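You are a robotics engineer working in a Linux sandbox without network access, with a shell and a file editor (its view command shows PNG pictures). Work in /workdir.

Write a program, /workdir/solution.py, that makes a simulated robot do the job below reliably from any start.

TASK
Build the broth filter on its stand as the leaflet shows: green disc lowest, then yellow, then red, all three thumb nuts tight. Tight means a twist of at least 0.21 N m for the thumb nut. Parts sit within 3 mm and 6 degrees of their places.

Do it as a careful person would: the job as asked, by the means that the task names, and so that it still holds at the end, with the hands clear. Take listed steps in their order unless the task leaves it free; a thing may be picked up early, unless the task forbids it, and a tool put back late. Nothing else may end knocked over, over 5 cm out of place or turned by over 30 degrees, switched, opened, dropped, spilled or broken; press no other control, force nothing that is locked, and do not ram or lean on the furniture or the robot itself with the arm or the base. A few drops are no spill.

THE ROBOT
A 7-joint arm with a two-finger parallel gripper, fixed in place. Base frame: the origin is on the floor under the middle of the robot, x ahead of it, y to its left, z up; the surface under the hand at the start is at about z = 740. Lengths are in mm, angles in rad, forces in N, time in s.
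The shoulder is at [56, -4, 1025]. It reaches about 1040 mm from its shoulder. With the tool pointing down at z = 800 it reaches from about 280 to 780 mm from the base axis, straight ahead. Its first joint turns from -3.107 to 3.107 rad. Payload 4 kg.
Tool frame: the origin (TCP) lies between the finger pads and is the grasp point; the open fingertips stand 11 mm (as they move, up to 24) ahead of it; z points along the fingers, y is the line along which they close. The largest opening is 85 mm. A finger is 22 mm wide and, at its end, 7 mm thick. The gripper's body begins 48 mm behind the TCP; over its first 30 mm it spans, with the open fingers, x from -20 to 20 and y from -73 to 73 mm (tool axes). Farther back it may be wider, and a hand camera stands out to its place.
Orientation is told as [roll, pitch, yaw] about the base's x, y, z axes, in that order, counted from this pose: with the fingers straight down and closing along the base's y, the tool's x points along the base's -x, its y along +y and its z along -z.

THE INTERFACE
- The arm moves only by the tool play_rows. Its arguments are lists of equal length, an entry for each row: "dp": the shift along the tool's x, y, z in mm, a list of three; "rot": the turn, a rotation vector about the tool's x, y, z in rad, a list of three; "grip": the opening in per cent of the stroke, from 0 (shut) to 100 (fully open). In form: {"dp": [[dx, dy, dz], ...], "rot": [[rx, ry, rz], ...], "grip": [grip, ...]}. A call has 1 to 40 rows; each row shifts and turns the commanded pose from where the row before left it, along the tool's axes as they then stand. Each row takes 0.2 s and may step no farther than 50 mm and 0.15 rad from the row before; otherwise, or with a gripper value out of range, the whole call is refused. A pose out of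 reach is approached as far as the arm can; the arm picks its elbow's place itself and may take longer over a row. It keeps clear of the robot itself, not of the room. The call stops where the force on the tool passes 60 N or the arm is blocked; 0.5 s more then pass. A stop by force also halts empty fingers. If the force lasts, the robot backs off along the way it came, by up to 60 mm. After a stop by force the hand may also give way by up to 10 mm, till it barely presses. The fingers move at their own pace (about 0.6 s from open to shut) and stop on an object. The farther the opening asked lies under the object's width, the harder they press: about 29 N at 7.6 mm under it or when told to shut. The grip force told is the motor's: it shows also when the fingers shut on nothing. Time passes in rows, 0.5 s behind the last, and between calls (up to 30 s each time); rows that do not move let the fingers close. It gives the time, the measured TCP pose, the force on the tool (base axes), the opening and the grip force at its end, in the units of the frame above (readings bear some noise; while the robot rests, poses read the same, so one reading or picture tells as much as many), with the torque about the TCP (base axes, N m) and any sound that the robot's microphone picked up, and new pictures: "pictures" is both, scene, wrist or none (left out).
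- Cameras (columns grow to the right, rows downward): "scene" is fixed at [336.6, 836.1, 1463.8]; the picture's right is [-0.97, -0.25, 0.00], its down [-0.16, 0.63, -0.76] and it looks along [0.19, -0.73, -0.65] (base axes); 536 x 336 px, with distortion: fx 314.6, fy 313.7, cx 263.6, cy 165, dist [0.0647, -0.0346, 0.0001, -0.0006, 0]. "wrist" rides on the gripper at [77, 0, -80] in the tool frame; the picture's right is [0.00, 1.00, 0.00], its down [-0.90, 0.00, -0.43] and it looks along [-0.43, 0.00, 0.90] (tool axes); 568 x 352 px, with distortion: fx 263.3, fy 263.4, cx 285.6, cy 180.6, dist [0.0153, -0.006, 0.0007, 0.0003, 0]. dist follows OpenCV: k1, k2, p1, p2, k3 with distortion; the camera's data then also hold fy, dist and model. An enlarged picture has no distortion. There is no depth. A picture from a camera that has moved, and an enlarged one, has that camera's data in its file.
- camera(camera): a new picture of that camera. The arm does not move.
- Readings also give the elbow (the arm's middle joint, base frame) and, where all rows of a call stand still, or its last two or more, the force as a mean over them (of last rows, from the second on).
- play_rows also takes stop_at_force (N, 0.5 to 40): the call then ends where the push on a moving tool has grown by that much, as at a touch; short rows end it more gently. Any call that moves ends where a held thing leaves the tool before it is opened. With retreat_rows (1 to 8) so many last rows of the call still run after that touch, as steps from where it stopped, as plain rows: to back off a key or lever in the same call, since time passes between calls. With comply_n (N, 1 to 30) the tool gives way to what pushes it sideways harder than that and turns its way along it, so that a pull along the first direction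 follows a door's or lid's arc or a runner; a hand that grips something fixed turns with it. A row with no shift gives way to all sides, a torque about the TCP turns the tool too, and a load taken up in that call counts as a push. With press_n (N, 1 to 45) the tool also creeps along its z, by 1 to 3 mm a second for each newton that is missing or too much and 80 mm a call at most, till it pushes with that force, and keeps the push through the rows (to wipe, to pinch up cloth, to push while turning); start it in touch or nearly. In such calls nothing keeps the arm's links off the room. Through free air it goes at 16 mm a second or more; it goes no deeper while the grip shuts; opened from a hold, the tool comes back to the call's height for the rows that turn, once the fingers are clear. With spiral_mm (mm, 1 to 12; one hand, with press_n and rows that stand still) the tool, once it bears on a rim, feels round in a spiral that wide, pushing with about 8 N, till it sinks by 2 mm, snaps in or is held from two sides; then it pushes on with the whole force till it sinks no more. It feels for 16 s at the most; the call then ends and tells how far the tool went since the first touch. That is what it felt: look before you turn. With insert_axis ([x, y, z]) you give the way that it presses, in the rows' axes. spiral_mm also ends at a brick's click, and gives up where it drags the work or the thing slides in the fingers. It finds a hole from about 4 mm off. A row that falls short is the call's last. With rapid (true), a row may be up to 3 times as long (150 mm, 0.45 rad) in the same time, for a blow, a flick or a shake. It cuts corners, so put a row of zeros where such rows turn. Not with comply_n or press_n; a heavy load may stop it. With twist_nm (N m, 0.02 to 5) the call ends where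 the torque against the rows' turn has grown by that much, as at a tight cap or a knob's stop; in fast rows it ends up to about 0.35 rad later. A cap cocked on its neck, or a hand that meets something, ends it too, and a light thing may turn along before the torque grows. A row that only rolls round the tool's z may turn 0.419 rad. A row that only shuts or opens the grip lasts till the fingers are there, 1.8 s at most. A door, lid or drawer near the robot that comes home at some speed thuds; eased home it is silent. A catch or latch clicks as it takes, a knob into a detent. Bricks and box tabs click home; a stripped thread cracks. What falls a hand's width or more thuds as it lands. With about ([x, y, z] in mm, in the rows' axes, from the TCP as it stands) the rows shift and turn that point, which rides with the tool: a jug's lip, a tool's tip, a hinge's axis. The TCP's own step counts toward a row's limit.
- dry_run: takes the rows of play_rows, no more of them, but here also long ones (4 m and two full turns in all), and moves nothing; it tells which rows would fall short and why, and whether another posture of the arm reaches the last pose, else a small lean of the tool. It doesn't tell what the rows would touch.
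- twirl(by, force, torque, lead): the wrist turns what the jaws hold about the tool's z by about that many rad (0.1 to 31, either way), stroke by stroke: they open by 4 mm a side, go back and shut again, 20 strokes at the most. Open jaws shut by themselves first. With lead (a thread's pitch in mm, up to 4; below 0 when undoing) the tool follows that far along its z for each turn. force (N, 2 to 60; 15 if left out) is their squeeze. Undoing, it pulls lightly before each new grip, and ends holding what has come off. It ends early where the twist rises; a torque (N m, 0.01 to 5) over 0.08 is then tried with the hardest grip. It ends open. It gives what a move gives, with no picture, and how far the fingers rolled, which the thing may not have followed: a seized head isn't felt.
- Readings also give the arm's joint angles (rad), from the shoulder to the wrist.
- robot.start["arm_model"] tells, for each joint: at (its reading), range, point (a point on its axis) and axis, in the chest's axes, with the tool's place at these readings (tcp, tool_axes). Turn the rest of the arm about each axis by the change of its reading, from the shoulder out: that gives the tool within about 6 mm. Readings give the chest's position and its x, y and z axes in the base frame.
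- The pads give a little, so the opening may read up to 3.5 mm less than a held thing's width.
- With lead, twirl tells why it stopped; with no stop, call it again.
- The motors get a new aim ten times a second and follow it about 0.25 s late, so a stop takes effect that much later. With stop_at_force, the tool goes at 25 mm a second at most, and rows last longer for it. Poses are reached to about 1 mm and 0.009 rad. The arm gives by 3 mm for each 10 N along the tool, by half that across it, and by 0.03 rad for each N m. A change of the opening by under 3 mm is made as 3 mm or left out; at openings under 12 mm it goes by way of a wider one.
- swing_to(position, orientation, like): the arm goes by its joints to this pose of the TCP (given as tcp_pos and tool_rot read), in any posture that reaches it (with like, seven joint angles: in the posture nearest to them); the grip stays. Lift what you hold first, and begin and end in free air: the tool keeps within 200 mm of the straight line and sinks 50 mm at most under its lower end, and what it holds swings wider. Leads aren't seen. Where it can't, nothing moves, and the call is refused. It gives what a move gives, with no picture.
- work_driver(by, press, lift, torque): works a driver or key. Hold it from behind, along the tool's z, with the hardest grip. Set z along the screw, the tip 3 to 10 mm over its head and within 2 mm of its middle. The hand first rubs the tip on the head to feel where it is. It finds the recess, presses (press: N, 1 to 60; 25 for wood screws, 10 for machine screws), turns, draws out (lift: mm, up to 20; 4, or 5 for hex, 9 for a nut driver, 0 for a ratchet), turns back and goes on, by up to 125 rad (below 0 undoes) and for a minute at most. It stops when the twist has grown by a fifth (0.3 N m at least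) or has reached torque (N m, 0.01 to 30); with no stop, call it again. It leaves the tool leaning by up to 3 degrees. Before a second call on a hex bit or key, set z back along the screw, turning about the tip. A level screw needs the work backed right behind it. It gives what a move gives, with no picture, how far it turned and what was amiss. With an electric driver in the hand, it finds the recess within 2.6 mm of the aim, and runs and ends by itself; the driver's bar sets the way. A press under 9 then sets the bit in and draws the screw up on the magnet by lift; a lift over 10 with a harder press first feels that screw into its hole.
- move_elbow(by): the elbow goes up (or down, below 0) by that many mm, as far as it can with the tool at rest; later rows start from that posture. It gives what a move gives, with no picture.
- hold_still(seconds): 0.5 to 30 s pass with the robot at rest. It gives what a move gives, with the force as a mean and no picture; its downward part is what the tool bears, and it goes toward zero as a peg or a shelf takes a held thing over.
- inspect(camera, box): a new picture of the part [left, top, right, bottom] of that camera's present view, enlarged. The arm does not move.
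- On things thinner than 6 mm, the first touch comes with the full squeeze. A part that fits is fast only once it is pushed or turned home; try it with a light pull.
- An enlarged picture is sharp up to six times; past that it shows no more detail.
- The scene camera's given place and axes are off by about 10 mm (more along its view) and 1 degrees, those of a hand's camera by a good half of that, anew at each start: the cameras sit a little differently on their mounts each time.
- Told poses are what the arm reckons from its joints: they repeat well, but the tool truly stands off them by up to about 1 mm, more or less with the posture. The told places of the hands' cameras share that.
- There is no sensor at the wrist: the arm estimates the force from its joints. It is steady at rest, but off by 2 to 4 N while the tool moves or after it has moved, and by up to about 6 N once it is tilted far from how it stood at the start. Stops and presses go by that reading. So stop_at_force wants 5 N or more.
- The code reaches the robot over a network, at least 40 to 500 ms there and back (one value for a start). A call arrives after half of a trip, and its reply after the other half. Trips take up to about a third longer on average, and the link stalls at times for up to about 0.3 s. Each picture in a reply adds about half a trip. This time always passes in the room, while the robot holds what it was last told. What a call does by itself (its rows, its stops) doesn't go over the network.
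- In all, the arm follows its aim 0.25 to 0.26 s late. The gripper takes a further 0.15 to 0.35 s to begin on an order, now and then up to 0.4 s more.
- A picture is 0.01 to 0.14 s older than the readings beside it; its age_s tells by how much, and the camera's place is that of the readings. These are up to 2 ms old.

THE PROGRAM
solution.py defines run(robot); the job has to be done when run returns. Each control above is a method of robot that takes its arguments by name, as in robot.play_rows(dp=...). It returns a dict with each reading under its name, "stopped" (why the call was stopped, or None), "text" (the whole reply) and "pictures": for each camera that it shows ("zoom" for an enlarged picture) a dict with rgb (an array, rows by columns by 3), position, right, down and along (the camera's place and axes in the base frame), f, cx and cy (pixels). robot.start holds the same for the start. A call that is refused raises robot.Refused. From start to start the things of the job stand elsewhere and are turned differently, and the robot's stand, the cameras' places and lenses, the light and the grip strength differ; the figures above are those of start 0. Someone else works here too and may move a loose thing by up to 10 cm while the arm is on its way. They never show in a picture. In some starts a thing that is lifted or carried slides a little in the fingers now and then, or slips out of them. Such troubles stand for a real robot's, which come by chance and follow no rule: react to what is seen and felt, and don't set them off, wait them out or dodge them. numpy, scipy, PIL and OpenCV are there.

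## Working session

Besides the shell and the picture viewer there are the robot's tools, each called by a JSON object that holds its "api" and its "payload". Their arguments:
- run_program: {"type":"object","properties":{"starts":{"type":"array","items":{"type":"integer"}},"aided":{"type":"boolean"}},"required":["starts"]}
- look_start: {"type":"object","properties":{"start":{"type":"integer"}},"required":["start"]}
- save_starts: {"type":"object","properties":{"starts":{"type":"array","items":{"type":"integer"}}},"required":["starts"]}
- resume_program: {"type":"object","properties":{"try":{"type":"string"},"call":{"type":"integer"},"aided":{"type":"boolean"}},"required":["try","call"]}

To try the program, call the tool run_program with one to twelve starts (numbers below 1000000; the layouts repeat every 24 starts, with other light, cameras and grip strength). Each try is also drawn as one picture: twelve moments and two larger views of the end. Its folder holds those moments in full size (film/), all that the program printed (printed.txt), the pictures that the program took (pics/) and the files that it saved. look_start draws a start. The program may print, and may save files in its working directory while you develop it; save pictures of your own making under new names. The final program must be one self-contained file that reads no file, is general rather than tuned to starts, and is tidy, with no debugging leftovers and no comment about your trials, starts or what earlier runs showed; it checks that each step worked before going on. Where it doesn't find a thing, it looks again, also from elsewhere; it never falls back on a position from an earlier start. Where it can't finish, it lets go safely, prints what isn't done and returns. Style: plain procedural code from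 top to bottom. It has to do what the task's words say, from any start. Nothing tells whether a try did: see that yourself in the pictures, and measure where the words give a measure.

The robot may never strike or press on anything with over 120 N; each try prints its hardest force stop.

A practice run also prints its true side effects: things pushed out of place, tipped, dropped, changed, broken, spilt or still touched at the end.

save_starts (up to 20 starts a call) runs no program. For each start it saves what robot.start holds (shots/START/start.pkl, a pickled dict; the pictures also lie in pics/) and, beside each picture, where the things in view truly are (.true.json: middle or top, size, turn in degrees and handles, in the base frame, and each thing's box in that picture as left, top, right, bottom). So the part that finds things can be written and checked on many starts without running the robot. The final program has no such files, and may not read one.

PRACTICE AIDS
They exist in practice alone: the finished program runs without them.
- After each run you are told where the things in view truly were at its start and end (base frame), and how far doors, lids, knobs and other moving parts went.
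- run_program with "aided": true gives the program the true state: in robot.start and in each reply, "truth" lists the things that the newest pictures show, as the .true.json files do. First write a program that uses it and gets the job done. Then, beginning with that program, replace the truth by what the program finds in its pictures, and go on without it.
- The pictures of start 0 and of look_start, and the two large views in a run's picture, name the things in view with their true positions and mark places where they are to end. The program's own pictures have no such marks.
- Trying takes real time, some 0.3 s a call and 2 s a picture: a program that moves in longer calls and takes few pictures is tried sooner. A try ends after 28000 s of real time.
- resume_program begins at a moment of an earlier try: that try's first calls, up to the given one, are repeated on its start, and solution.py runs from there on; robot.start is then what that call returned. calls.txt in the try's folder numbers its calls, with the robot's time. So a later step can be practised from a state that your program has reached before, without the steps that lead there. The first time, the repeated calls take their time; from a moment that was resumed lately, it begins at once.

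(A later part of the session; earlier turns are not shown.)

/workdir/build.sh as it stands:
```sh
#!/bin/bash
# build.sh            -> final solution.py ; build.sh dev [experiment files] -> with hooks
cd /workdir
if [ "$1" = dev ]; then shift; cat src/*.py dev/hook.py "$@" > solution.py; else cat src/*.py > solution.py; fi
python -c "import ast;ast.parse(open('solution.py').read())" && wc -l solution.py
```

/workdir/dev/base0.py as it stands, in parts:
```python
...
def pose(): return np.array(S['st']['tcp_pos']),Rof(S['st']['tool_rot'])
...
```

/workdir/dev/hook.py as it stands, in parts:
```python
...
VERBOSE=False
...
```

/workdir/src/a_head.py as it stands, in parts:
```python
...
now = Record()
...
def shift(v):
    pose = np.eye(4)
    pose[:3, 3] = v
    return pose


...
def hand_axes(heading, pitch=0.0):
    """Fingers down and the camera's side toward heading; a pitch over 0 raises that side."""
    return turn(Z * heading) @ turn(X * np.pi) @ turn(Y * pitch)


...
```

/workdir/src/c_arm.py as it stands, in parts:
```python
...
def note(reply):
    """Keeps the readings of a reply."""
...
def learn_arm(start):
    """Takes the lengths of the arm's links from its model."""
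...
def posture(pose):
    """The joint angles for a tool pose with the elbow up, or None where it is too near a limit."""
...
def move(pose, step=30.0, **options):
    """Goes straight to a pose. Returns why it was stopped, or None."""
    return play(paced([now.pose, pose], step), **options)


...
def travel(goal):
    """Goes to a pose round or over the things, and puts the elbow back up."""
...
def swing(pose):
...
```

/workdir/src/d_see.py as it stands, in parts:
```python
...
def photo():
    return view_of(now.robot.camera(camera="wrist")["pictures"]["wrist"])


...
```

```bash
cd /workdir && cat > dev/e5.py <<'EOF'

def survey_pose(azimuth):
    out=np.array([np.cos(azimuth),np.sin(azimuth),0])
    return shift(now.shoulder*[1,1,0]+out*430+Z*1140)@hand_axes(azimuth,0.6)
def experiment(robot):
    global VERBOSE
    now.robot=robot;note(robot.start);learn_arm(robot.start);now.mount=np.eye(4);now.things=[];now.held=None;now.grip=100.;now.block=np.zeros((0,3))
    now.area=np.array([[1,0,-2000.]])
    T=robot.last
    az=[np.arctan2(t['centre'][1],t['centre'][0]-60) for t in T]
    move(shift(Z*(1140-now.pose[2,3]))@now.pose)
    a0=np.arctan2(now.pose[1,3],now.pose[0,3]-60)
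    step=np.radians(20);todo=[round(a0/step)];done=[]
    t0=robot.t
    print(swing(survey_pose(todo[0]*step)),now.joints,posture(survey_pose(todo[0]*step)).round(2),robot.t-t0)
    while todo:
        k=min(todo,key=lambda k:abs(k-(done[-1] if done else k)));done.append(k)
        travel(survey_pose(k*step));photo()
        az+=[np.arctan2(t['centre'][1],t['centre'][0]-60) for t in robot.last]
        todo=[k for k in range(int(np.ceil(min(az)/step-.3)),int(np.floor(max(az)/step+.3))+1) if k not in done]
        for b in ([0,0,284,176],[284,0,568,176]): robot.inspect(camera='wrist',box=b)
    print(done,now.joints)
EOF
./build.sh dev dev/e5.py
```

```text
658 solution.py
```

{"api": "run_program", "payload": {"starts": [4,6], "aided": true}}

```text
start 4: the program ran to its end; ended at 24 s after 23 calls; force stops 0; side effects: none; picture: runs/008_start4/film.png
truly, at the start (base frame, mm): filter stand middle [387.0, 256.0, 874.0], turned -142.0 degrees; steel beaker middle [421.0, 442.0, 781.0], turned 57.0 degrees; funnel plate middle [504.0, 87.0, 753.0], turned -45.0 degrees; seal ring middle [196.0, 310.0, 749.0], turned 123.0 degrees; fine filter disc middle [160.0, 583.0, 753.0], turned -135.0 degrees; seal ring middle [228.0, 510.0, 749.0], turned -53.0 degrees; medium filter disc middle [113.0, 401.0, 753.0], turned -56.0 degrees; seal ring middle [35.0, 482.0, 749.0], turned -37.0 degrees; coarse filter disc middle [293.0, 412.0, 753.0], turned -52.0 degrees; seal ring middle [371.0, 658.0, 749.0], turned 172.0 degrees; filter hopper middle [615.0, 214.0, 769.0], turned -49.0 degrees; long sleeve middle [671.0, -39.0, 794.0], turned -46.0 degrees; thick washer middle [347.0, 105.0, 744.0], turned 99.0 degrees; long sleeve middle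 [710.0, 0.0, 794.0], turned -46.0 degrees; thick washer middle [551.0, -48.0, 744.0], turned -176.0 degrees; long sleeve middle [749.0, 38.0, 794.0], turned -46.0 degrees
truly, at the end (base frame, mm): filter stand middle [387.0, 256.0, 874.0], turned -142.0 degrees; steel beaker middle [421.0, 442.0, 781.0], turned 57.0 degrees; funnel plate middle [504.0, 87.0, 753.0], turned -45.0 degrees; seal ring middle [196.0, 310.0, 749.0], turned 123.0 degrees; fine filter disc middle [160.0, 583.0, 753.0], turned -135.0 degrees; seal ring middle [228.0, 510.0, 749.0], turned -53.0 degrees; medium filter disc middle [113.0, 401.0, 753.0], turned -56.0 degrees; seal ring middle [35.0, 482.0, 749.0], turned -37.0 degrees; coarse filter disc middle [293.0, 412.0, 753.0], turned -52.0 degrees; seal ring middle [371.0, 658.0, 749.0], turned 172.0 degrees; filter hopper middle [615.0, 214.0, 769.0], turned -49.0 degrees; long sleeve middle [671.0, -39.0, 794.0], turned -46.0 degrees; thick washer middle [347.0, 105.0, 744.0], turned 99.0 degrees; long sleeve middle [710.0, 0.0, 794.0], turned -46.0 degrees; thick washer middle [551.0, -48.0, 744.0], turned -176.0 degrees; thumb nut middle [646.0, -122.0, 748.0], turned -48.0 degrees
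None [-0.037 -0.134 -0.024  1.854 -0.016  0.817  0.017] [ 0.   -0.13  0.    1.85  0.    0.82  0.  ] 7.9
[0, 1, 2, 3, 4] [ 1.147 -0.131 -0.209  1.847 -0.061  0.822  0.058]
cpu 0 calls 24

start 6: the program ran to its end; ended at 25 s after 27 calls; force stops 0; side effects: none; picture: runs/008_start6/film.png
truly, at the start (base frame, mm): filter stand middle [324.0, 415.0, 874.0], turned -45.0 degrees; steel beaker middle [43.0, 430.0, 781.0], turned -48.0 degrees; funnel plate middle [397.0, 195.0, 753.0], turned -43.0 degrees; seal ring middle [191.0, 281.0, 749.0], turned 112.0 degrees; fine filter disc middle [70.0, 691.0, 753.0], turned -39.0 degrees; seal ring middle [235.0, 607.0, 749.0], turned -66.0 degrees; medium filter disc middle [372.0, 575.0, 753.0], turned -164.0 degrees; seal ring middle [-71.0, 594.0, 749.0], turned -42.0 degrees; coarse filter disc middle [160.0, 496.0, 753.0], turned 52.0 degrees; seal ring middle [308.0, 709.0, 749.0], turned 48.0 degrees; filter hopper middle [525.0, 331.0, 769.0], turned -46.0 degrees; long sleeve middle [538.0, 52.0, 794.0], turned -46.0 degrees; thick washer middle [741.0, 173.0, 744.0], turned -27.0 degrees; long sleeve middle [578.0, 90.0, 794.0], turned -46.0 degrees; thick washer middle [668.0, 110.0, 744.0], turned 128.0 degrees; long sleeve middle [618.0, 128.0, 794.0], turned -46.0 degrees
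truly, at the end (base frame, mm): filter stand middle [324.0, 415.0, 874.0], turned -45.0 degrees; steel beaker middle [43.0, 430.0, 781.0], turned -48.0 degrees; funnel plate middle [397.0, 195.0, 753.0], turned -43.0 degrees; seal ring middle [191.0, 281.0, 749.0], turned 112.0 degrees; fine filter disc middle [70.0, 691.0, 753.0], turned -39.0 degrees; seal ring middle [235.0, 607.0, 749.0], turned -66.0 degrees; medium filter disc middle [372.0, 575.0, 753.0], turned -164.0 degrees; seal ring middle [-71.0, 594.0, 749.0], turned -42.0 degrees; coarse filter disc middle [160.0, 496.0, 753.0], turned 52.0 degrees; seal ring middle [308.0, 709.0, 749.0], turned 48.0 degrees; filter hopper middle [525.0, 331.0, 769.0], turned -46.0 degrees; long sleeve middle [538.0, 52.0, 794.0], turned -46.0 degrees; thick washer middle [741.0, 173.0, 744.0], turned -27.0 degrees; long sleeve middle [578.0, 90.0, 794.0], turned -46.0 degrees; thick washer middle [668.0, 110.0, 744.0], turned 128.0 degrees; long sleeve middle [618.0, 128.0, 794.0], turned -46.0 degrees
None [-0.021 -0.133 -0.01   1.854 -0.014  0.82   0.021] [ 0.   -0.13  0.    1.85  0.    0.82  0.  ] 8.7
[0, 1, 2, 3, 4, 5] [ 1.33  -0.134 -0.34   1.845 -0.115  0.824  0.119]
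cpu 0 calls 28
```

{"api": "run_program", "payload": {"starts": [0,1,2,3,5,7,8,9,10,11,12], "aided": true}}

```text
start 0: the program ran to its end; ended at 21 s after 23 calls; force stops 0; side effects: none; picture: runs/009_start0/film.png
truly, at the start (base frame, mm): filter stand middle [581.0, 57.0, 874.0], turned -178.0 degrees; steel beaker middle [401.0, 19.0, 781.0], turned 17.0 degrees; funnel plate middle [416.0, -136.0, 753.0], turned -86.0 degrees; seal ring middle [370.0, 211.0, 749.0], turned 172.0 degrees; fine filter disc middle [498.0, 454.0, 753.0], turned -90.0 degrees; seal ring middle [510.0, 344.0, 749.0], turned -98.0 degrees; medium filter disc middle [486.0, 243.0, 753.0], turned -90.0 degrees; seal ring middle [394.0, 429.0, 749.0], turned -101.0 degrees; coarse filter disc middle [644.0, 214.0, 753.0], turned -175.0 degrees; seal ring middle [666.0, 464.0, 749.0], turned -105.0 degrees; filter hopper middle [611.0, -128.0, 769.0], turned -87.0 degrees; long sleeve middle [401.0, -345.0, 794.0], turned -96.0 degrees; thick washer middle [516.0, -463.0, 744.0], turned 78.0 degrees; long sleeve middle [455.0, -351.0, 794.0], turned -96.0 degrees; thick washer middle [392.0, -419.0, 744.0], turned -171.0 degrees; long sleeve middle [510.0, -357.0, 794.0], turned -96.0 degrees
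truly, at the end (base frame, mm): filter stand middle [581.0, 57.0, 874.0], turned -178.0 degrees; steel beaker middle [401.0, 19.0, 781.0], turned 17.0 degrees; funnel plate middle [416.0, -136.0, 753.0], turned -86.0 degrees; seal ring middle [370.0, 211.0, 749.0], turned 172.0 degrees; fine filter disc middle [498.0, 454.0, 753.0], turned -90.0 degrees; seal ring middle [510.0, 344.0, 749.0], turned -98.0 degrees; medium filter disc middle [486.0, 243.0, 753.0], turned -90.0 degrees; seal ring middle [394.0, 429.0, 749.0], turned -101.0 degrees; coarse filter disc middle [644.0, 214.0, 753.0], turned -175.0 degrees; seal ring middle [666.0, 464.0, 749.0], turned -105.0 degrees; filter hopper middle [611.0, -128.0, 769.0], turned -87.0 degrees; long sleeve middle [401.0, -345.0, 794.0], turned -96.0 degrees; long sleeve middle [455.0, -351.0, 794.0], turned -96.0 degrees; long sleeve middle [510.0, -357.0, 794.0], turned -96.0 degrees; thumb nut middle [336.0, -256.0, 748.0], turned -101.0 degrees; thumb nut middle [439.0, -285.0, 760.0], turned -134.0 degrees
None [-0.714 -0.131 -0.007  1.85  -0.012  0.826  0.014] [-0.7  -0.13  0.    1.85  0.    0.82 -0.  ] 7.5
[-2, -1, 0, 1, 2] [ 0.661 -0.131 -0.023  1.85  -0.017  0.824  0.021]
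cpu 0 calls 24

start 1: the program ran to its end; ended at 26 s after 26 calls; force stops 0; side effects: none; picture: runs/009_start1/film.png
truly, at the start (base frame, mm): filter stand middle [389.0, 371.0, 874.0], turned -42.0 degrees; steel beaker middle [338.0, 533.0, 781.0], turned -44.0 degrees; funnel plate middle [431.0, 84.0, 753.0], turned -147.0 degrees; seal ring middle [236.0, 477.0, 749.0], turned 165.0 degrees; fine filter disc middle [120.0, 572.0, 753.0], turned 69.0 degrees; seal ring middle [253.0, 293.0, 749.0], turned 122.0 degrees; medium filter disc middle [88.0, 426.0, 753.0], turned 124.0 degrees; seal ring middle [-13.0, 511.0, 749.0], turned -47.0 degrees; coarse filter disc middle [394.0, 731.0, 753.0], turned -160.0 degrees; seal ring middle [479.0, 533.0, 749.0], turned 51.0 degrees; filter hopper middle [581.0, 248.0, 769.0], turned -48.0 degrees; long sleeve middle [613.0, -36.0, 794.0], turned -44.0 degrees; thick washer middle [768.0, 78.0, 744.0], turned 153.0 degrees; long sleeve middle [652.0, 4.0, 794.0], turned -44.0 degrees; thick washer middle [543.0, 388.0, 744.0], turned 177.0 degrees; long sleeve middle [690.0, 44.0, 794.0], turned -44.0 degrees
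truly, at the end (base frame, mm): filter stand middle [389.0, 371.0, 874.0], turned -42.0 degrees; steel beaker middle [338.0, 533.0, 781.0], turned -44.0 degrees; funnel plate middle [431.0, 84.0, 753.0], turned -147.0 degrees; seal ring middle [236.0, 477.0, 749.0], turned 165.0 degrees; fine filter disc middle [120.0, 572.0, 753.0], turned 69.0 degrees; seal ring middle [253.0, 293.0, 749.0], turned 122.0 degrees; medium filter disc middle [88.0, 426.0, 753.0], turned 124.0 degrees; seal ring middle [-13.0, 511.0, 749.0], turned -47.0 degrees; coarse filter disc middle [394.0, 731.0, 753.0], turned -160.0 degrees; seal ring middle [479.0, 533.0, 749.0], turned 51.0 degrees; filter hopper middle [581.0, 248.0, 769.0], turned -48.0 degrees; long sleeve middle [613.0, -36.0, 794.0], turned -44.0 degrees; thick washer middle [768.0, 78.0, 744.0], turned 153.0 degrees; long sleeve middle [652.0, 4.0, 794.0], turned -44.0 degrees; thick washer middle [543.0, 388.0, 744.0], turned 177.0 degrees; long sleeve middle [690.0, 44.0, 794.0], turned -44.0 degrees
None [ 0.967 -0.131 -0.065  1.847 -0.019  0.829  0.024] [ 1.05 -0.13  0.    1.85  0.    0.82  0.  ] 7.0
[3, 2, 1, 0, 4, 5] [ 1.323 -0.136 -0.347  1.847 -0.112  0.826  0.12 ]
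cpu 0 calls 27

start 2: the program ran to its end; ended at 35 s after 27 calls; force stops 0; side effects: none; picture: runs/009_start2/film.png
truly, at the start (base frame, mm): filter stand middle [409.0, 392.0, 874.0], turned -45.0 degrees; steel beaker middle [363.0, 614.0, 781.0], turned 92.0 degrees; funnel plate middle [468.0, 192.0, 753.0], turned -45.0 degrees; seal ring middle [318.0, 262.0, 749.0], turned 86.0 degrees; fine filter disc middle [102.0, 673.0, 753.0], turned -45.0 degrees; seal ring middle [308.0, 748.0, 749.0], turned 166.0 degrees; medium filter disc middle [130.0, 538.0, 753.0], turned -92.0 degrees; seal ring middle [11.0, 594.0, 749.0], turned -30.0 degrees; coarse filter disc middle [203.0, 414.0, 753.0], turned -163.0 degrees; seal ring middle [305.0, 507.0, 749.0], turned 140.0 degrees; filter hopper middle [600.0, 321.0, 769.0], turned -44.0 degrees; long sleeve middle [631.0, 61.0, 794.0], turned -44.0 degrees; thick washer middle [849.0, 155.0, 744.0], turned 96.0 degrees; long sleeve middle [669.0, 100.0, 794.0], turned -44.0 degrees; thick washer middle [710.0, 18.0, 744.0], turned 132.0 degrees; long sleeve middle [708.0, 140.0, 794.0], turned -44.0 degrees
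truly, at the end (base frame, mm): filter stand middle [409.0, 392.0, 874.0], turned -45.0 degrees; steel beaker middle [363.0, 614.0, 781.0], turned 92.0 degrees; funnel plate middle [468.0, 192.0, 753.0], turned -45.0 degrees; seal ring middle [318.0, 262.0, 749.0], turned 86.0 degrees; fine filter disc middle [102.0, 673.0, 753.0], turned -45.0 degrees; seal ring middle [308.0, 748.0, 749.0], turned 166.0 degrees; medium filter disc middle [130.0, 538.0, 753.0], turned -92.0 degrees; seal ring middle [11.0, 594.0, 749.0], turned -30.0 degrees; coarse filter disc middle [203.0, 414.0, 753.0], turned -163.0 degrees; seal ring middle [305.0, 507.0, 749.0], turned 140.0 degrees; filter hopper middle [600.0, 321.0, 769.0], turned -44.0 degrees; long sleeve middle [631.0, 61.0, 794.0], turned -44.0 degrees; thick washer middle [849.0, 155.0, 744.0], turned 96.0 degrees; long sleeve middle [669.0, 100.0, 794.0], turned -44.0 degrees; thick washer middle [710.0, 18.0, 744.0], turned 132.0 degrees; long sleeve middle [708.0, 140.0, 794.0], turned -44.0 degrees
None [ 0.656 -0.131 -0.03   1.848 -0.012  0.826  0.012] [ 0.7  -0.13  0.    1.85  0.    0.82 -0.  ] 7.799999999999999
[2, 1, 0, 3, 4, 5] [ 1.625 -0.131 -0.098  1.848 -0.03   0.822  0.033]
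cpu 0 calls 28

start 3: the program ran to its end; ended at 29 s after 23 calls; force stops 0; side effects: none; picture: runs/009_start3/film.png
truly, at the start (base frame, mm): filter stand middle [423.0, 314.0, 874.0], turned -46.0 degrees; steel beaker middle [393.0, 521.0, 781.0], turned 103.0 degrees; funnel plate middle [478.0, 96.0, 753.0], turned -42.0 degrees; seal ring middle [303.0, 214.0, 749.0], turned -45.0 degrees; fine filter disc middle [137.0, 567.0, 753.0], turned -45.0 degrees; seal ring middle [226.0, 502.0, 749.0], turned 74.0 degrees; medium filter disc middle [217.0, 291.0, 753.0], turned 43.0 degrees; seal ring middle [74.0, 468.0, 749.0], turned 40.0 degrees; coarse filter disc middle [289.0, 392.0, 753.0], turned -38.0 degrees; seal ring middle [330.0, 639.0, 749.0], turned 169.0 degrees; filter hopper middle [602.0, 207.0, 769.0], turned -42.0 degrees; long sleeve middle [669.0, -56.0, 794.0], turned -45.0 degrees; thick washer middle [543.0, -38.0, 744.0], turned 28.0 degrees; long sleeve middle [708.0, -17.0, 794.0], turned -45.0 degrees; thick washer middle [733.0, 165.0, 744.0], turned 38.0 degrees; long sleeve middle [747.0, 22.0, 794.0], turned -45.0 degrees
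truly, at the end (base frame, mm): filter stand middle [423.0, 314.0, 874.0], turned -46.0 degrees; steel beaker middle [393.0, 521.0, 781.0], turned 103.0 degrees; funnel plate middle [478.0, 96.0, 753.0], turned -42.0 degrees; seal ring middle [303.0, 214.0, 749.0], turned -45.0 degrees; fine filter disc middle [137.0, 567.0, 753.0], turned -45.0 degrees; seal ring middle [226.0, 502.0, 749.0], turned 74.0 degrees; medium filter disc middle [217.0, 291.0, 753.0], turned 43.0 degrees; seal ring middle [74.0, 468.0, 749.0], turned 40.0 degrees; coarse filter disc middle [289.0, 392.0, 753.0], turned -38.0 degrees; seal ring middle [330.0, 639.0, 749.0], turned 169.0 degrees; filter hopper middle [602.0, 207.0, 769.0], turned -42.0 degrees; long sleeve middle [669.0, -56.0, 794.0], turned -45.0 degrees; thick washer middle [543.0, -38.0, 744.0], turned 28.0 degrees; long sleeve middle [708.0, -17.0, 794.0], turned -45.0 degrees; thick washer middle [733.0, 165.0, 744.0], turned 38.0 degrees; long sleeve middle [747.0, 22.0, 794.0], turned -45.0 degrees
None [ 0.3   -0.131 -0.038  1.848 -0.01   0.824  0.016] [ 0.35 -0.13  0.    1.85  0.    0.82 -0.  ] 8.299999999999999
[1, 0, 2, 3, 4] [ 1.386 -0.136 -0.002  1.855 -0.01   0.817  0.012]
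cpu 0 calls 24

start 5: the program ran to its end; ended at 26 s after 28 calls; force stops 0; side effects: none; picture: runs/009_start5/film.png
truly, at the start (base frame, mm): filter stand middle [297.0, 470.0, 874.0], turned 131.0 degrees; steel beaker middle [355.0, 656.0, 781.0], turned 29.0 degrees; funnel plate middle [370.0, 150.0, 753.0], turned -176.0 degrees; seal ring middle [165.0, 381.0, 749.0], turned -43.0 degrees; fine filter disc middle [88.0, 637.0, 753.0], turned -44.0 degrees; seal ring middle [159.0, 564.0, 749.0], turned -50.0 degrees; medium filter disc middle [84.0, 460.0, 753.0], turned -159.0 degrees; seal ring middle [5.0, 577.0, 749.0], turned -137.0 degrees; coarse filter disc middle [258.0, 290.0, 753.0], turned 164.0 degrees; seal ring middle [191.0, 748.0, 749.0], turned 143.0 degrees; filter hopper middle [555.0, 293.0, 769.0], turned -49.0 degrees; long sleeve middle [581.0, 22.0, 794.0], turned -49.0 degrees; thick washer middle [667.0, 171.0, 744.0], turned -147.0 degrees; long sleeve middle [623.0, 59.0, 794.0], turned -49.0 degrees; thick washer middle [825.0, 162.0, 744.0], turned -97.0 degrees; long sleeve middle [664.0, 95.0, 794.0], turned -49.0 degrees
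truly, at the end (base frame, mm): filter stand middle [297.0, 470.0, 874.0], turned 131.0 degrees; steel beaker middle [355.0, 656.0, 781.0], turned 29.0 degrees; funnel plate middle [370.0, 150.0, 753.0], turned -176.0 degrees; seal ring middle [165.0, 381.0, 749.0], turned -43.0 degrees; fine filter disc middle [88.0, 637.0, 753.0], turned -44.0 degrees; seal ring middle [159.0, 564.0, 749.0], turned -50.0 degrees; medium filter disc middle [84.0, 460.0, 753.0], turned -159.0 degrees; seal ring middle [5.0, 577.0, 749.0], turned -137.0 degrees; coarse filter disc middle [258.0, 290.0, 753.0], turned 164.0 degrees; seal ring middle [191.0, 748.0, 749.0], turned 143.0 degrees; filter hopper middle [555.0, 293.0, 769.0], turned -49.0 degrees; long sleeve middle [581.0, 22.0, 794.0], turned -49.0 degrees; thick washer middle [667.0, 171.0, 744.0], turned -147.0 degrees; long sleeve middle [623.0, 59.0, 794.0], turned -49.0 degrees; thick washer middle [825.0, 162.0, 744.0], turned -97.0 degrees; long sleeve middle [664.0, 95.0, 794.0], turned -49.0 degrees
None [ 1.358 -0.133 -0.028  1.85  -0.012  0.824  0.021] [ 1.4  -0.13  0.    1.85  0.    0.82 -0.  ] 6.199999999999999
[4, 3, 2, 1, 0, 5] [ 1.691 -0.131 -0.037  1.85  -0.026  0.824  0.03 ]
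cpu 0 calls 29

start 7: the program ran to its end; ended at 25 s after 23 calls; force stops 0; side effects: none; picture: runs/009_start7/film.png
truly, at the start (base frame, mm): filter stand middle [504.0, 369.0, 874.0], turned -118.0 degrees; steel beaker middle [479.0, 577.0, 781.0], turned 135.0 degrees; funnel plate middle [545.0, 114.0, 753.0], turned 45.0 degrees; seal ring middle [181.0, 381.0, 749.0], turned 49.0 degrees; fine filter disc middle [196.0, 611.0, 753.0], turned -45.0 degrees; seal ring middle [239.0, 515.0, 749.0], turned -50.0 degrees; medium filter disc middle [316.0, 430.0, 753.0], turned 154.0 degrees; seal ring middle [71.0, 506.0, 749.0], turned -48.0 degrees; coarse filter disc middle [392.0, 246.0, 753.0], turned 145.0 degrees; seal ring middle [319.0, 631.0, 749.0], turned 51.0 degrees; filter hopper middle [665.0, 243.0, 769.0], turned -46.0 degrees; long sleeve middle [692.0, -18.0, 794.0], turned -49.0 degrees; thick washer middle [697.0, 81.0, 756.0], turned -39.0 degrees; long sleeve middle [733.0, 18.0, 794.0], turned -49.0 degrees; thick washer middle [566.0, -21.0, 744.0], turned 167.0 degrees; long sleeve middle [775.0, 54.0, 794.0], turned -49.0 degrees
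truly, at the end (base frame, mm): filter stand middle [504.0, 369.0, 874.0], turned -118.0 degrees; steel beaker middle [479.0, 577.0, 781.0], turned 135.0 degrees; funnel plate middle [545.0, 114.0, 753.0], turned 45.0 degrees; seal ring middle [181.0, 381.0, 749.0], turned 49.0 degrees; fine filter disc middle [196.0, 611.0, 753.0], turned -45.0 degrees; seal ring middle [239.0, 515.0, 749.0], turned -50.0 degrees; medium filter disc middle [316.0, 430.0, 753.0], turned 154.0 degrees; seal ring middle [71.0, 506.0, 749.0], turned -48.0 degrees; coarse filter disc middle [392.0, 246.0, 753.0], turned 145.0 degrees; seal ring middle [319.0, 631.0, 749.0], turned 51.0 degrees; filter hopper middle [665.0, 243.0, 769.0], turned -46.0 degrees; long sleeve middle [692.0, -18.0, 794.0], turned -49.0 degrees; thick washer middle [697.0, 81.0, 756.0], turned -39.0 degrees; long sleeve middle [733.0, 18.0, 794.0], turned -49.0 degrees; thick washer middle [566.0, -21.0, 744.0], turned 167.0 degrees; long sleeve middle [775.0, 54.0, 794.0], turned -49.0 degrees
None [-0.021 -0.131 -0.01   1.85  -0.012  0.824  0.017] [ 0.   -0.13  0.    1.85  0.    0.82  0.  ] 8.6
[0, 1, 2, 3, 4] [ 1.141 -0.129 -0.215  1.843 -0.063  0.827  0.063]
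cpu 0 calls 24

start 8: the program ran to its end; ended at 21 s after 23 calls; force stops 0; side effects: none; picture: runs/009_start8/film.png
truly, at the start (base frame, mm): filter stand middle [415.0, 357.0, 874.0], turned -54.0 degrees; steel beaker middle [228.0, 430.0, 781.0], turned -113.0 degrees; funnel plate middle [468.0, 122.0, 753.0], turned -45.0 degrees; seal ring middle [323.0, 203.0, 749.0], turned 176.0 degrees; fine filter disc middle [125.0, 617.0, 753.0], turned -48.0 degrees; seal ring middle [184.0, 528.0, 749.0], turned -45.0 degrees; medium filter disc middle [93.0, 457.0, 753.0], turned 142.0 degrees; seal ring middle [25.0, 541.0, 749.0], turned -37.0 degrees; coarse filter disc middle [496.0, 578.0, 753.0], turned 91.0 degrees; seal ring middle [439.0, 696.0, 749.0], turned -74.0 degrees; filter hopper middle [594.0, 253.0, 769.0], turned -41.0 degrees; long sleeve middle [635.0, -11.0, 794.0], turned -49.0 degrees; thick washer middle [740.0, 191.0, 744.0], turned 116.0 degrees; long sleeve middle [676.0, 24.0, 794.0], turned -49.0 degrees; thick washer middle [627.0, -92.0, 744.0], turned -27.0 degrees; long sleeve middle [718.0, 60.0, 794.0], turned -49.0 degrees
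truly, at the end (base frame, mm): filter stand middle [415.0, 357.0, 874.0], turned -54.0 degrees; steel beaker middle [228.0, 430.0, 781.0], turned -113.0 degrees; funnel plate middle [468.0, 122.0, 753.0], turned -45.0 degrees; seal ring middle [323.0, 203.0, 749.0], turned 176.0 degrees; fine filter disc middle [125.0, 617.0, 753.0], turned -48.0 degrees; seal ring middle [184.0, 528.0, 749.0], turned -45.0 degrees; medium filter disc middle [93.0, 457.0, 753.0], turned 142.0 degrees; seal ring middle [25.0, 541.0, 749.0], turned -37.0 degrees; coarse filter disc middle [496.0, 578.0, 753.0], turned 91.0 degrees; seal ring middle [439.0, 696.0, 749.0], turned -74.0 degrees; filter hopper middle [594.0, 253.0, 769.0], turned -41.0 degrees; long sleeve middle [635.0, -11.0, 794.0], turned -49.0 degrees; thick washer middle [740.0, 191.0, 744.0], turned 116.0 degrees; long sleeve middle [676.0, 24.0, 794.0], turned -49.0 degrees; thick washer middle [627.0, -92.0, 744.0], turned -27.0 degrees; long sleeve middle [718.0, 60.0, 794.0], turned -49.0 degrees
None [ 1.363 -0.133 -0.028  1.854 -0.005  0.82   0.003] [ 1.4  -0.13  0.    1.85  0.    0.82 -0.  ] 5.300000000000001
[4, 3, 2, 1, 0] [ 0.204 -0.143  0.178  1.862  0.052  0.817 -0.049]
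cpu 0 calls 24

start 9: the program ran to its end; ended at 23 s after 22 calls; force stops 0; side effects: none; picture: runs/009_start9/film.png
truly, at the start (base frame, mm): filter stand middle [400.0, 274.0, 874.0], turned 135.0 degrees; steel beaker middle [454.0, 544.0, 781.0], turned 96.0 degrees; funnel plate middle [515.0, 90.0, 753.0], turned -46.0 degrees; seal ring middle [205.0, 308.0, 749.0], turned -39.0 degrees; fine filter disc middle [154.0, 572.0, 753.0], turned -50.0 degrees; seal ring middle [288.0, 444.0, 749.0], turned -74.0 degrees; medium filter disc middle [142.0, 404.0, 753.0], turned 71.0 degrees; seal ring middle [43.0, 502.0, 749.0], turned -51.0 degrees; coarse filter disc middle [495.0, 402.0, 753.0], turned 80.0 degrees; seal ring middle [344.0, 699.0, 749.0], turned 101.0 degrees; filter hopper middle [619.0, 220.0, 769.0], turned -40.0 degrees; long sleeve middle [675.0, -35.0, 794.0], turned -44.0 degrees; thick washer middle [843.0, 46.0, 744.0], turned -139.0 degrees; long sleeve middle [713.0, 4.0, 794.0], turned -44.0 degrees; thick washer middle [578.0, -50.0, 744.0], turned -169.0 degrees; long sleeve middle [751.0, 44.0, 794.0], turned -44.0 degrees
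truly, at the end (base frame, mm): filter stand middle [400.0, 274.0, 874.0], turned 135.0 degrees; steel beaker middle [454.0, 544.0, 781.0], turned 96.0 degrees; funnel plate middle [515.0, 90.0, 753.0], turned -46.0 degrees; seal ring middle [205.0, 308.0, 749.0], turned -39.0 degrees; fine filter disc middle [154.0, 572.0, 753.0], turned -50.0 degrees; seal ring middle [288.0, 444.0, 749.0], turned -74.0 degrees; medium filter disc middle [142.0, 404.0, 753.0], turned 71.0 degrees; seal ring middle [43.0, 502.0, 749.0], turned -51.0 degrees; coarse filter disc middle [495.0, 402.0, 753.0], turned 80.0 degrees; seal ring middle [344.0, 699.0, 749.0], turned 101.0 degrees; filter hopper middle [619.0, 220.0, 769.0], turned -40.0 degrees; long sleeve middle [675.0, -35.0, 794.0], turned -44.0 degrees; thick washer middle [843.0, 46.0, 744.0], turned -139.0 degrees; long sleeve middle [713.0, 4.0, 794.0], turned -44.0 degrees; thick washer middle [578.0, -50.0, 744.0], turned -169.0 degrees; long sleeve middle [751.0, 44.0, 794.0], turned -44.0 degrees
None [ 0.944 -0.131 -0.084  1.85  -0.028  0.82   0.033] [ 1.05 -0.13  0.    1.85  0.    0.82 -0.  ] 7.0
[3, 2, 1, 0, 4] [ 1.155 -0.133 -0.194  1.85  -0.07   0.822  0.072]
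cpu 0 calls 23

start 10: the program ran to its end; ended at 20 s after 22 calls; force stops 0; side effects: none; picture: runs/009_start10/film.png
truly, at the start (base frame, mm): filter stand middle [443.0, 341.0, 874.0], turned -46.0 degrees; steel beaker middle [329.0, 534.0, 781.0], turned 160.0 degrees; funnel plate middle [486.0, 91.0, 753.0], turned -41.0 degrees; seal ring middle [261.0, 263.0, 749.0], turned -90.0 degrees; fine filter disc middle [142.0, 558.0, 753.0], turned -42.0 degrees; seal ring middle [216.0, 488.0, 749.0], turned -45.0 degrees; medium filter disc middle [125.0, 405.0, 753.0], turned -65.0 degrees; seal ring middle [34.0, 473.0, 749.0], turned -46.0 degrees; coarse filter disc middle [295.0, 419.0, 753.0], turned -127.0 degrees; seal ring middle [293.0, 657.0, 749.0], turned 45.0 degrees; filter hopper middle [601.0, 213.0, 769.0], turned -50.0 degrees; long sleeve middle [683.0, -17.0, 794.0], turned -46.0 degrees; thick washer middle [516.0, -36.0, 744.0], turned -48.0 degrees; long sleeve middle [723.0, 21.0, 794.0], turned -46.0 degrees; thick washer middle [644.0, -86.0, 744.0], turned 165.0 degrees; long sleeve middle [762.0, 59.0, 794.0], turned -46.0 degrees
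truly, at the end (base frame, mm): filter stand middle [443.0, 341.0, 874.0], turned -46.0 degrees; steel beaker middle [329.0, 534.0, 781.0], turned 160.0 degrees; funnel plate middle [486.0, 91.0, 753.0], turned -41.0 degrees; seal ring middle [261.0, 263.0, 749.0], turned -90.0 degrees; fine filter disc middle [142.0, 558.0, 753.0], turned -42.0 degrees; seal ring middle [216.0, 488.0, 749.0], turned -45.0 degrees; medium filter disc middle [125.0, 405.0, 753.0], turned -65.0 degrees; seal ring middle [34.0, 473.0, 749.0], turned -46.0 degrees; coarse filter disc middle [295.0, 419.0, 753.0], turned -127.0 degrees; seal ring middle [293.0, 657.0, 749.0], turned 45.0 degrees; filter hopper middle [601.0, 213.0, 769.0], turned -50.0 degrees; long sleeve middle [683.0, -17.0, 794.0], turned -46.0 degrees; thick washer middle [516.0, -36.0, 744.0], turned -48.0 degrees; long sleeve middle [723.0, 21.0, 794.0], turned -46.0 degrees; thick washer middle [644.0, -86.0, 744.0], turned 165.0 degrees; long sleeve middle [762.0, 59.0, 794.0], turned -46.0 degrees
None [ 0.667 -0.129 -0.017  1.848 -0.019  0.826  0.024] [ 0.7  -0.13  0.    1.85  0.    0.82  0.  ] 7.3
[2, 1, 0, 3, 4] [ 0.974 -0.138 -0.346  1.848 -0.119  0.82   0.12 ]
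cpu 0 calls 23

start 11: the program ran to its end; ended at 34 s after 23 calls; force stops 0; side effects: none; picture: runs/009_start11/film.png
truly, at the start (base frame, mm): filter stand middle [489.0, 293.0, 874.0], turned -39.0 degrees; steel beaker middle [564.0, 465.0, 781.0], turned -64.0 degrees; funnel plate middle [510.0, 21.0, 753.0], turned -48.0 degrees; seal ring middle [381.0, 143.0, 749.0], turned -31.0 degrees; fine filter disc middle [254.0, 609.0, 753.0], turned -49.0 degrees; seal ring middle [328.0, 405.0, 749.0], turned -41.0 degrees; medium filter disc middle [181.0, 349.0, 753.0], turned -47.0 degrees; seal ring middle [109.0, 454.0, 749.0], turned -39.0 degrees; coarse filter disc middle [255.0, 268.0, 753.0], turned -145.0 degrees; seal ring middle [427.0, 580.0, 749.0], turned -180.0 degrees; filter hopper middle [669.0, 195.0, 769.0], turned -43.0 degrees; long sleeve middle [690.0, -118.0, 794.0], turned -50.0 degrees; thick washer middle [621.0, 82.0, 744.0], turned -51.0 degrees; long sleeve middle [732.0, -83.0, 794.0], turned -50.0 degrees; thick washer middle [636.0, -107.0, 751.0], turned -33.0 degrees; long sleeve middle [774.0, -47.0, 794.0], turned -50.0 degrees
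truly, at the end (base frame, mm): filter stand middle [489.0, 293.0, 874.0], turned -39.0 degrees; steel beaker middle [564.0, 465.0, 781.0], turned -64.0 degrees; funnel plate middle [510.0, 21.0, 753.0], turned -48.0 degrees; seal ring middle [381.0, 143.0, 749.0], turned -31.0 degrees; fine filter disc middle [254.0, 609.0, 753.0], turned -49.0 degrees; seal ring middle [328.0, 405.0, 749.0], turned -41.0 degrees; medium filter disc middle [181.0, 349.0, 753.0], turned -47.0 degrees; seal ring middle [109.0, 454.0, 749.0], turned -39.0 degrees; coarse filter disc middle [255.0, 268.0, 753.0], turned -145.0 degrees; seal ring middle [427.0, 580.0, 749.0], turned -180.0 degrees; filter hopper middle [669.0, 195.0, 769.0], turned -43.0 degrees; long sleeve middle [690.0, -118.0, 794.0], turned -50.0 degrees; thick washer middle [621.0, 82.0, 744.0], turned -51.0 degrees; long sleeve middle [732.0, -83.0, 794.0], turned -50.0 degrees; thick washer middle [636.0, -107.0, 751.0], turned -33.0 degrees; long sleeve middle [774.0, -47.0, 794.0], turned -50.0 degrees
None [ 0.284 -0.131 -0.051  1.848 -0.017  0.824  0.017] [ 0.35 -0.13  0.    1.85  0.    0.82  0.  ] 8.299999999999999
[1, 0, 2, 3, 4] [ 1.398 -0.133  0.01   1.854 -0.009  0.82   0.014]
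cpu 0 calls 24

start 12: the program ran to its end; ended at 35 s after 27 calls; force stops 0; side effects: none; picture: runs/009_start12/film.png
truly, at the start (base frame, mm): filter stand middle [530.0, -176.0, 874.0], turned 77.0 degrees; steel beaker middle [374.0, -262.0, 781.0], turned 178.0 degrees; funnel plate middle [345.0, -401.0, 753.0], turned -92.0 degrees; seal ring middle [334.0, -163.0, 749.0], turned -173.0 degrees; fine filter disc middle [475.0, 193.0, 753.0], turned -102.0 degrees; seal ring middle [448.0, 92.0, 749.0], turned -90.0 degrees; medium filter disc middle [336.0, 66.0, 753.0], turned 145.0 degrees; seal ring middle [370.0, 221.0, 749.0], turned -83.0 degrees; coarse filter disc middle [501.0, -12.0, 753.0], turned -174.0 degrees; seal ring middle [724.0, -38.0, 749.0], turned 85.0 degrees; filter hopper middle [524.0, -389.0, 769.0], turned -165.0 degrees; long sleeve middle [383.0, -613.0, 794.0], turned -90.0 degrees; thick washer middle [594.0, -541.0, 744.0], turned 7.0 degrees; long sleeve middle [438.0, -613.0, 794.0], turned -90.0 degrees; thick washer middle [341.0, -664.0, 744.0], turned -75.0 degrees; long sleeve middle [493.0, -613.0, 794.0], turned -90.0 degrees
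truly, at the end (base frame, mm): filter stand middle [530.0, -176.0, 874.0], turned 77.0 degrees; steel beaker middle [374.0, -262.0, 781.0], turned 178.0 degrees; funnel plate middle [345.0, -401.0, 753.0], turned -92.0 degrees; seal ring middle [334.0, -163.0, 749.0], turned -173.0 degrees; fine filter disc middle [475.0, 193.0, 753.0], turned -102.0 degrees; seal ring middle [448.0, 92.0, 749.0], turned -90.0 degrees; medium filter disc middle [336.0, 66.0, 753.0], turned 145.0 degrees; seal ring middle [370.0, 221.0, 749.0], turned -83.0 degrees; coarse filter disc middle [501.0, -12.0, 753.0], turned -174.0 degrees; seal ring middle [724.0, -38.0, 749.0], turned 85.0 degrees; filter hopper middle [524.0, -389.0, 769.0], turned -165.0 degrees; long sleeve middle [383.0, -613.0, 794.0], turned -90.0 degrees; thick washer middle [594.0, -541.0, 744.0], turned 7.0 degrees; long sleeve middle [438.0, -613.0, 794.0], turned -90.0 degrees; thick washer middle [341.0, -664.0, 744.0], turned -75.0 degrees; long sleeve middle [493.0, -613.0, 794.0], turned -90.0 degrees
None [-0.63  -0.138  0.066  1.857  0.007  0.819 -0.003] [-0.7  -0.13  0.    1.85  0.    0.82 -0.  ] 8.0
[-2, -3, -1, 0, 1, 2] [ 0.668 -0.131 -0.023  1.848 -0.009  0.826  0.009]
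cpu 0 calls 28
```

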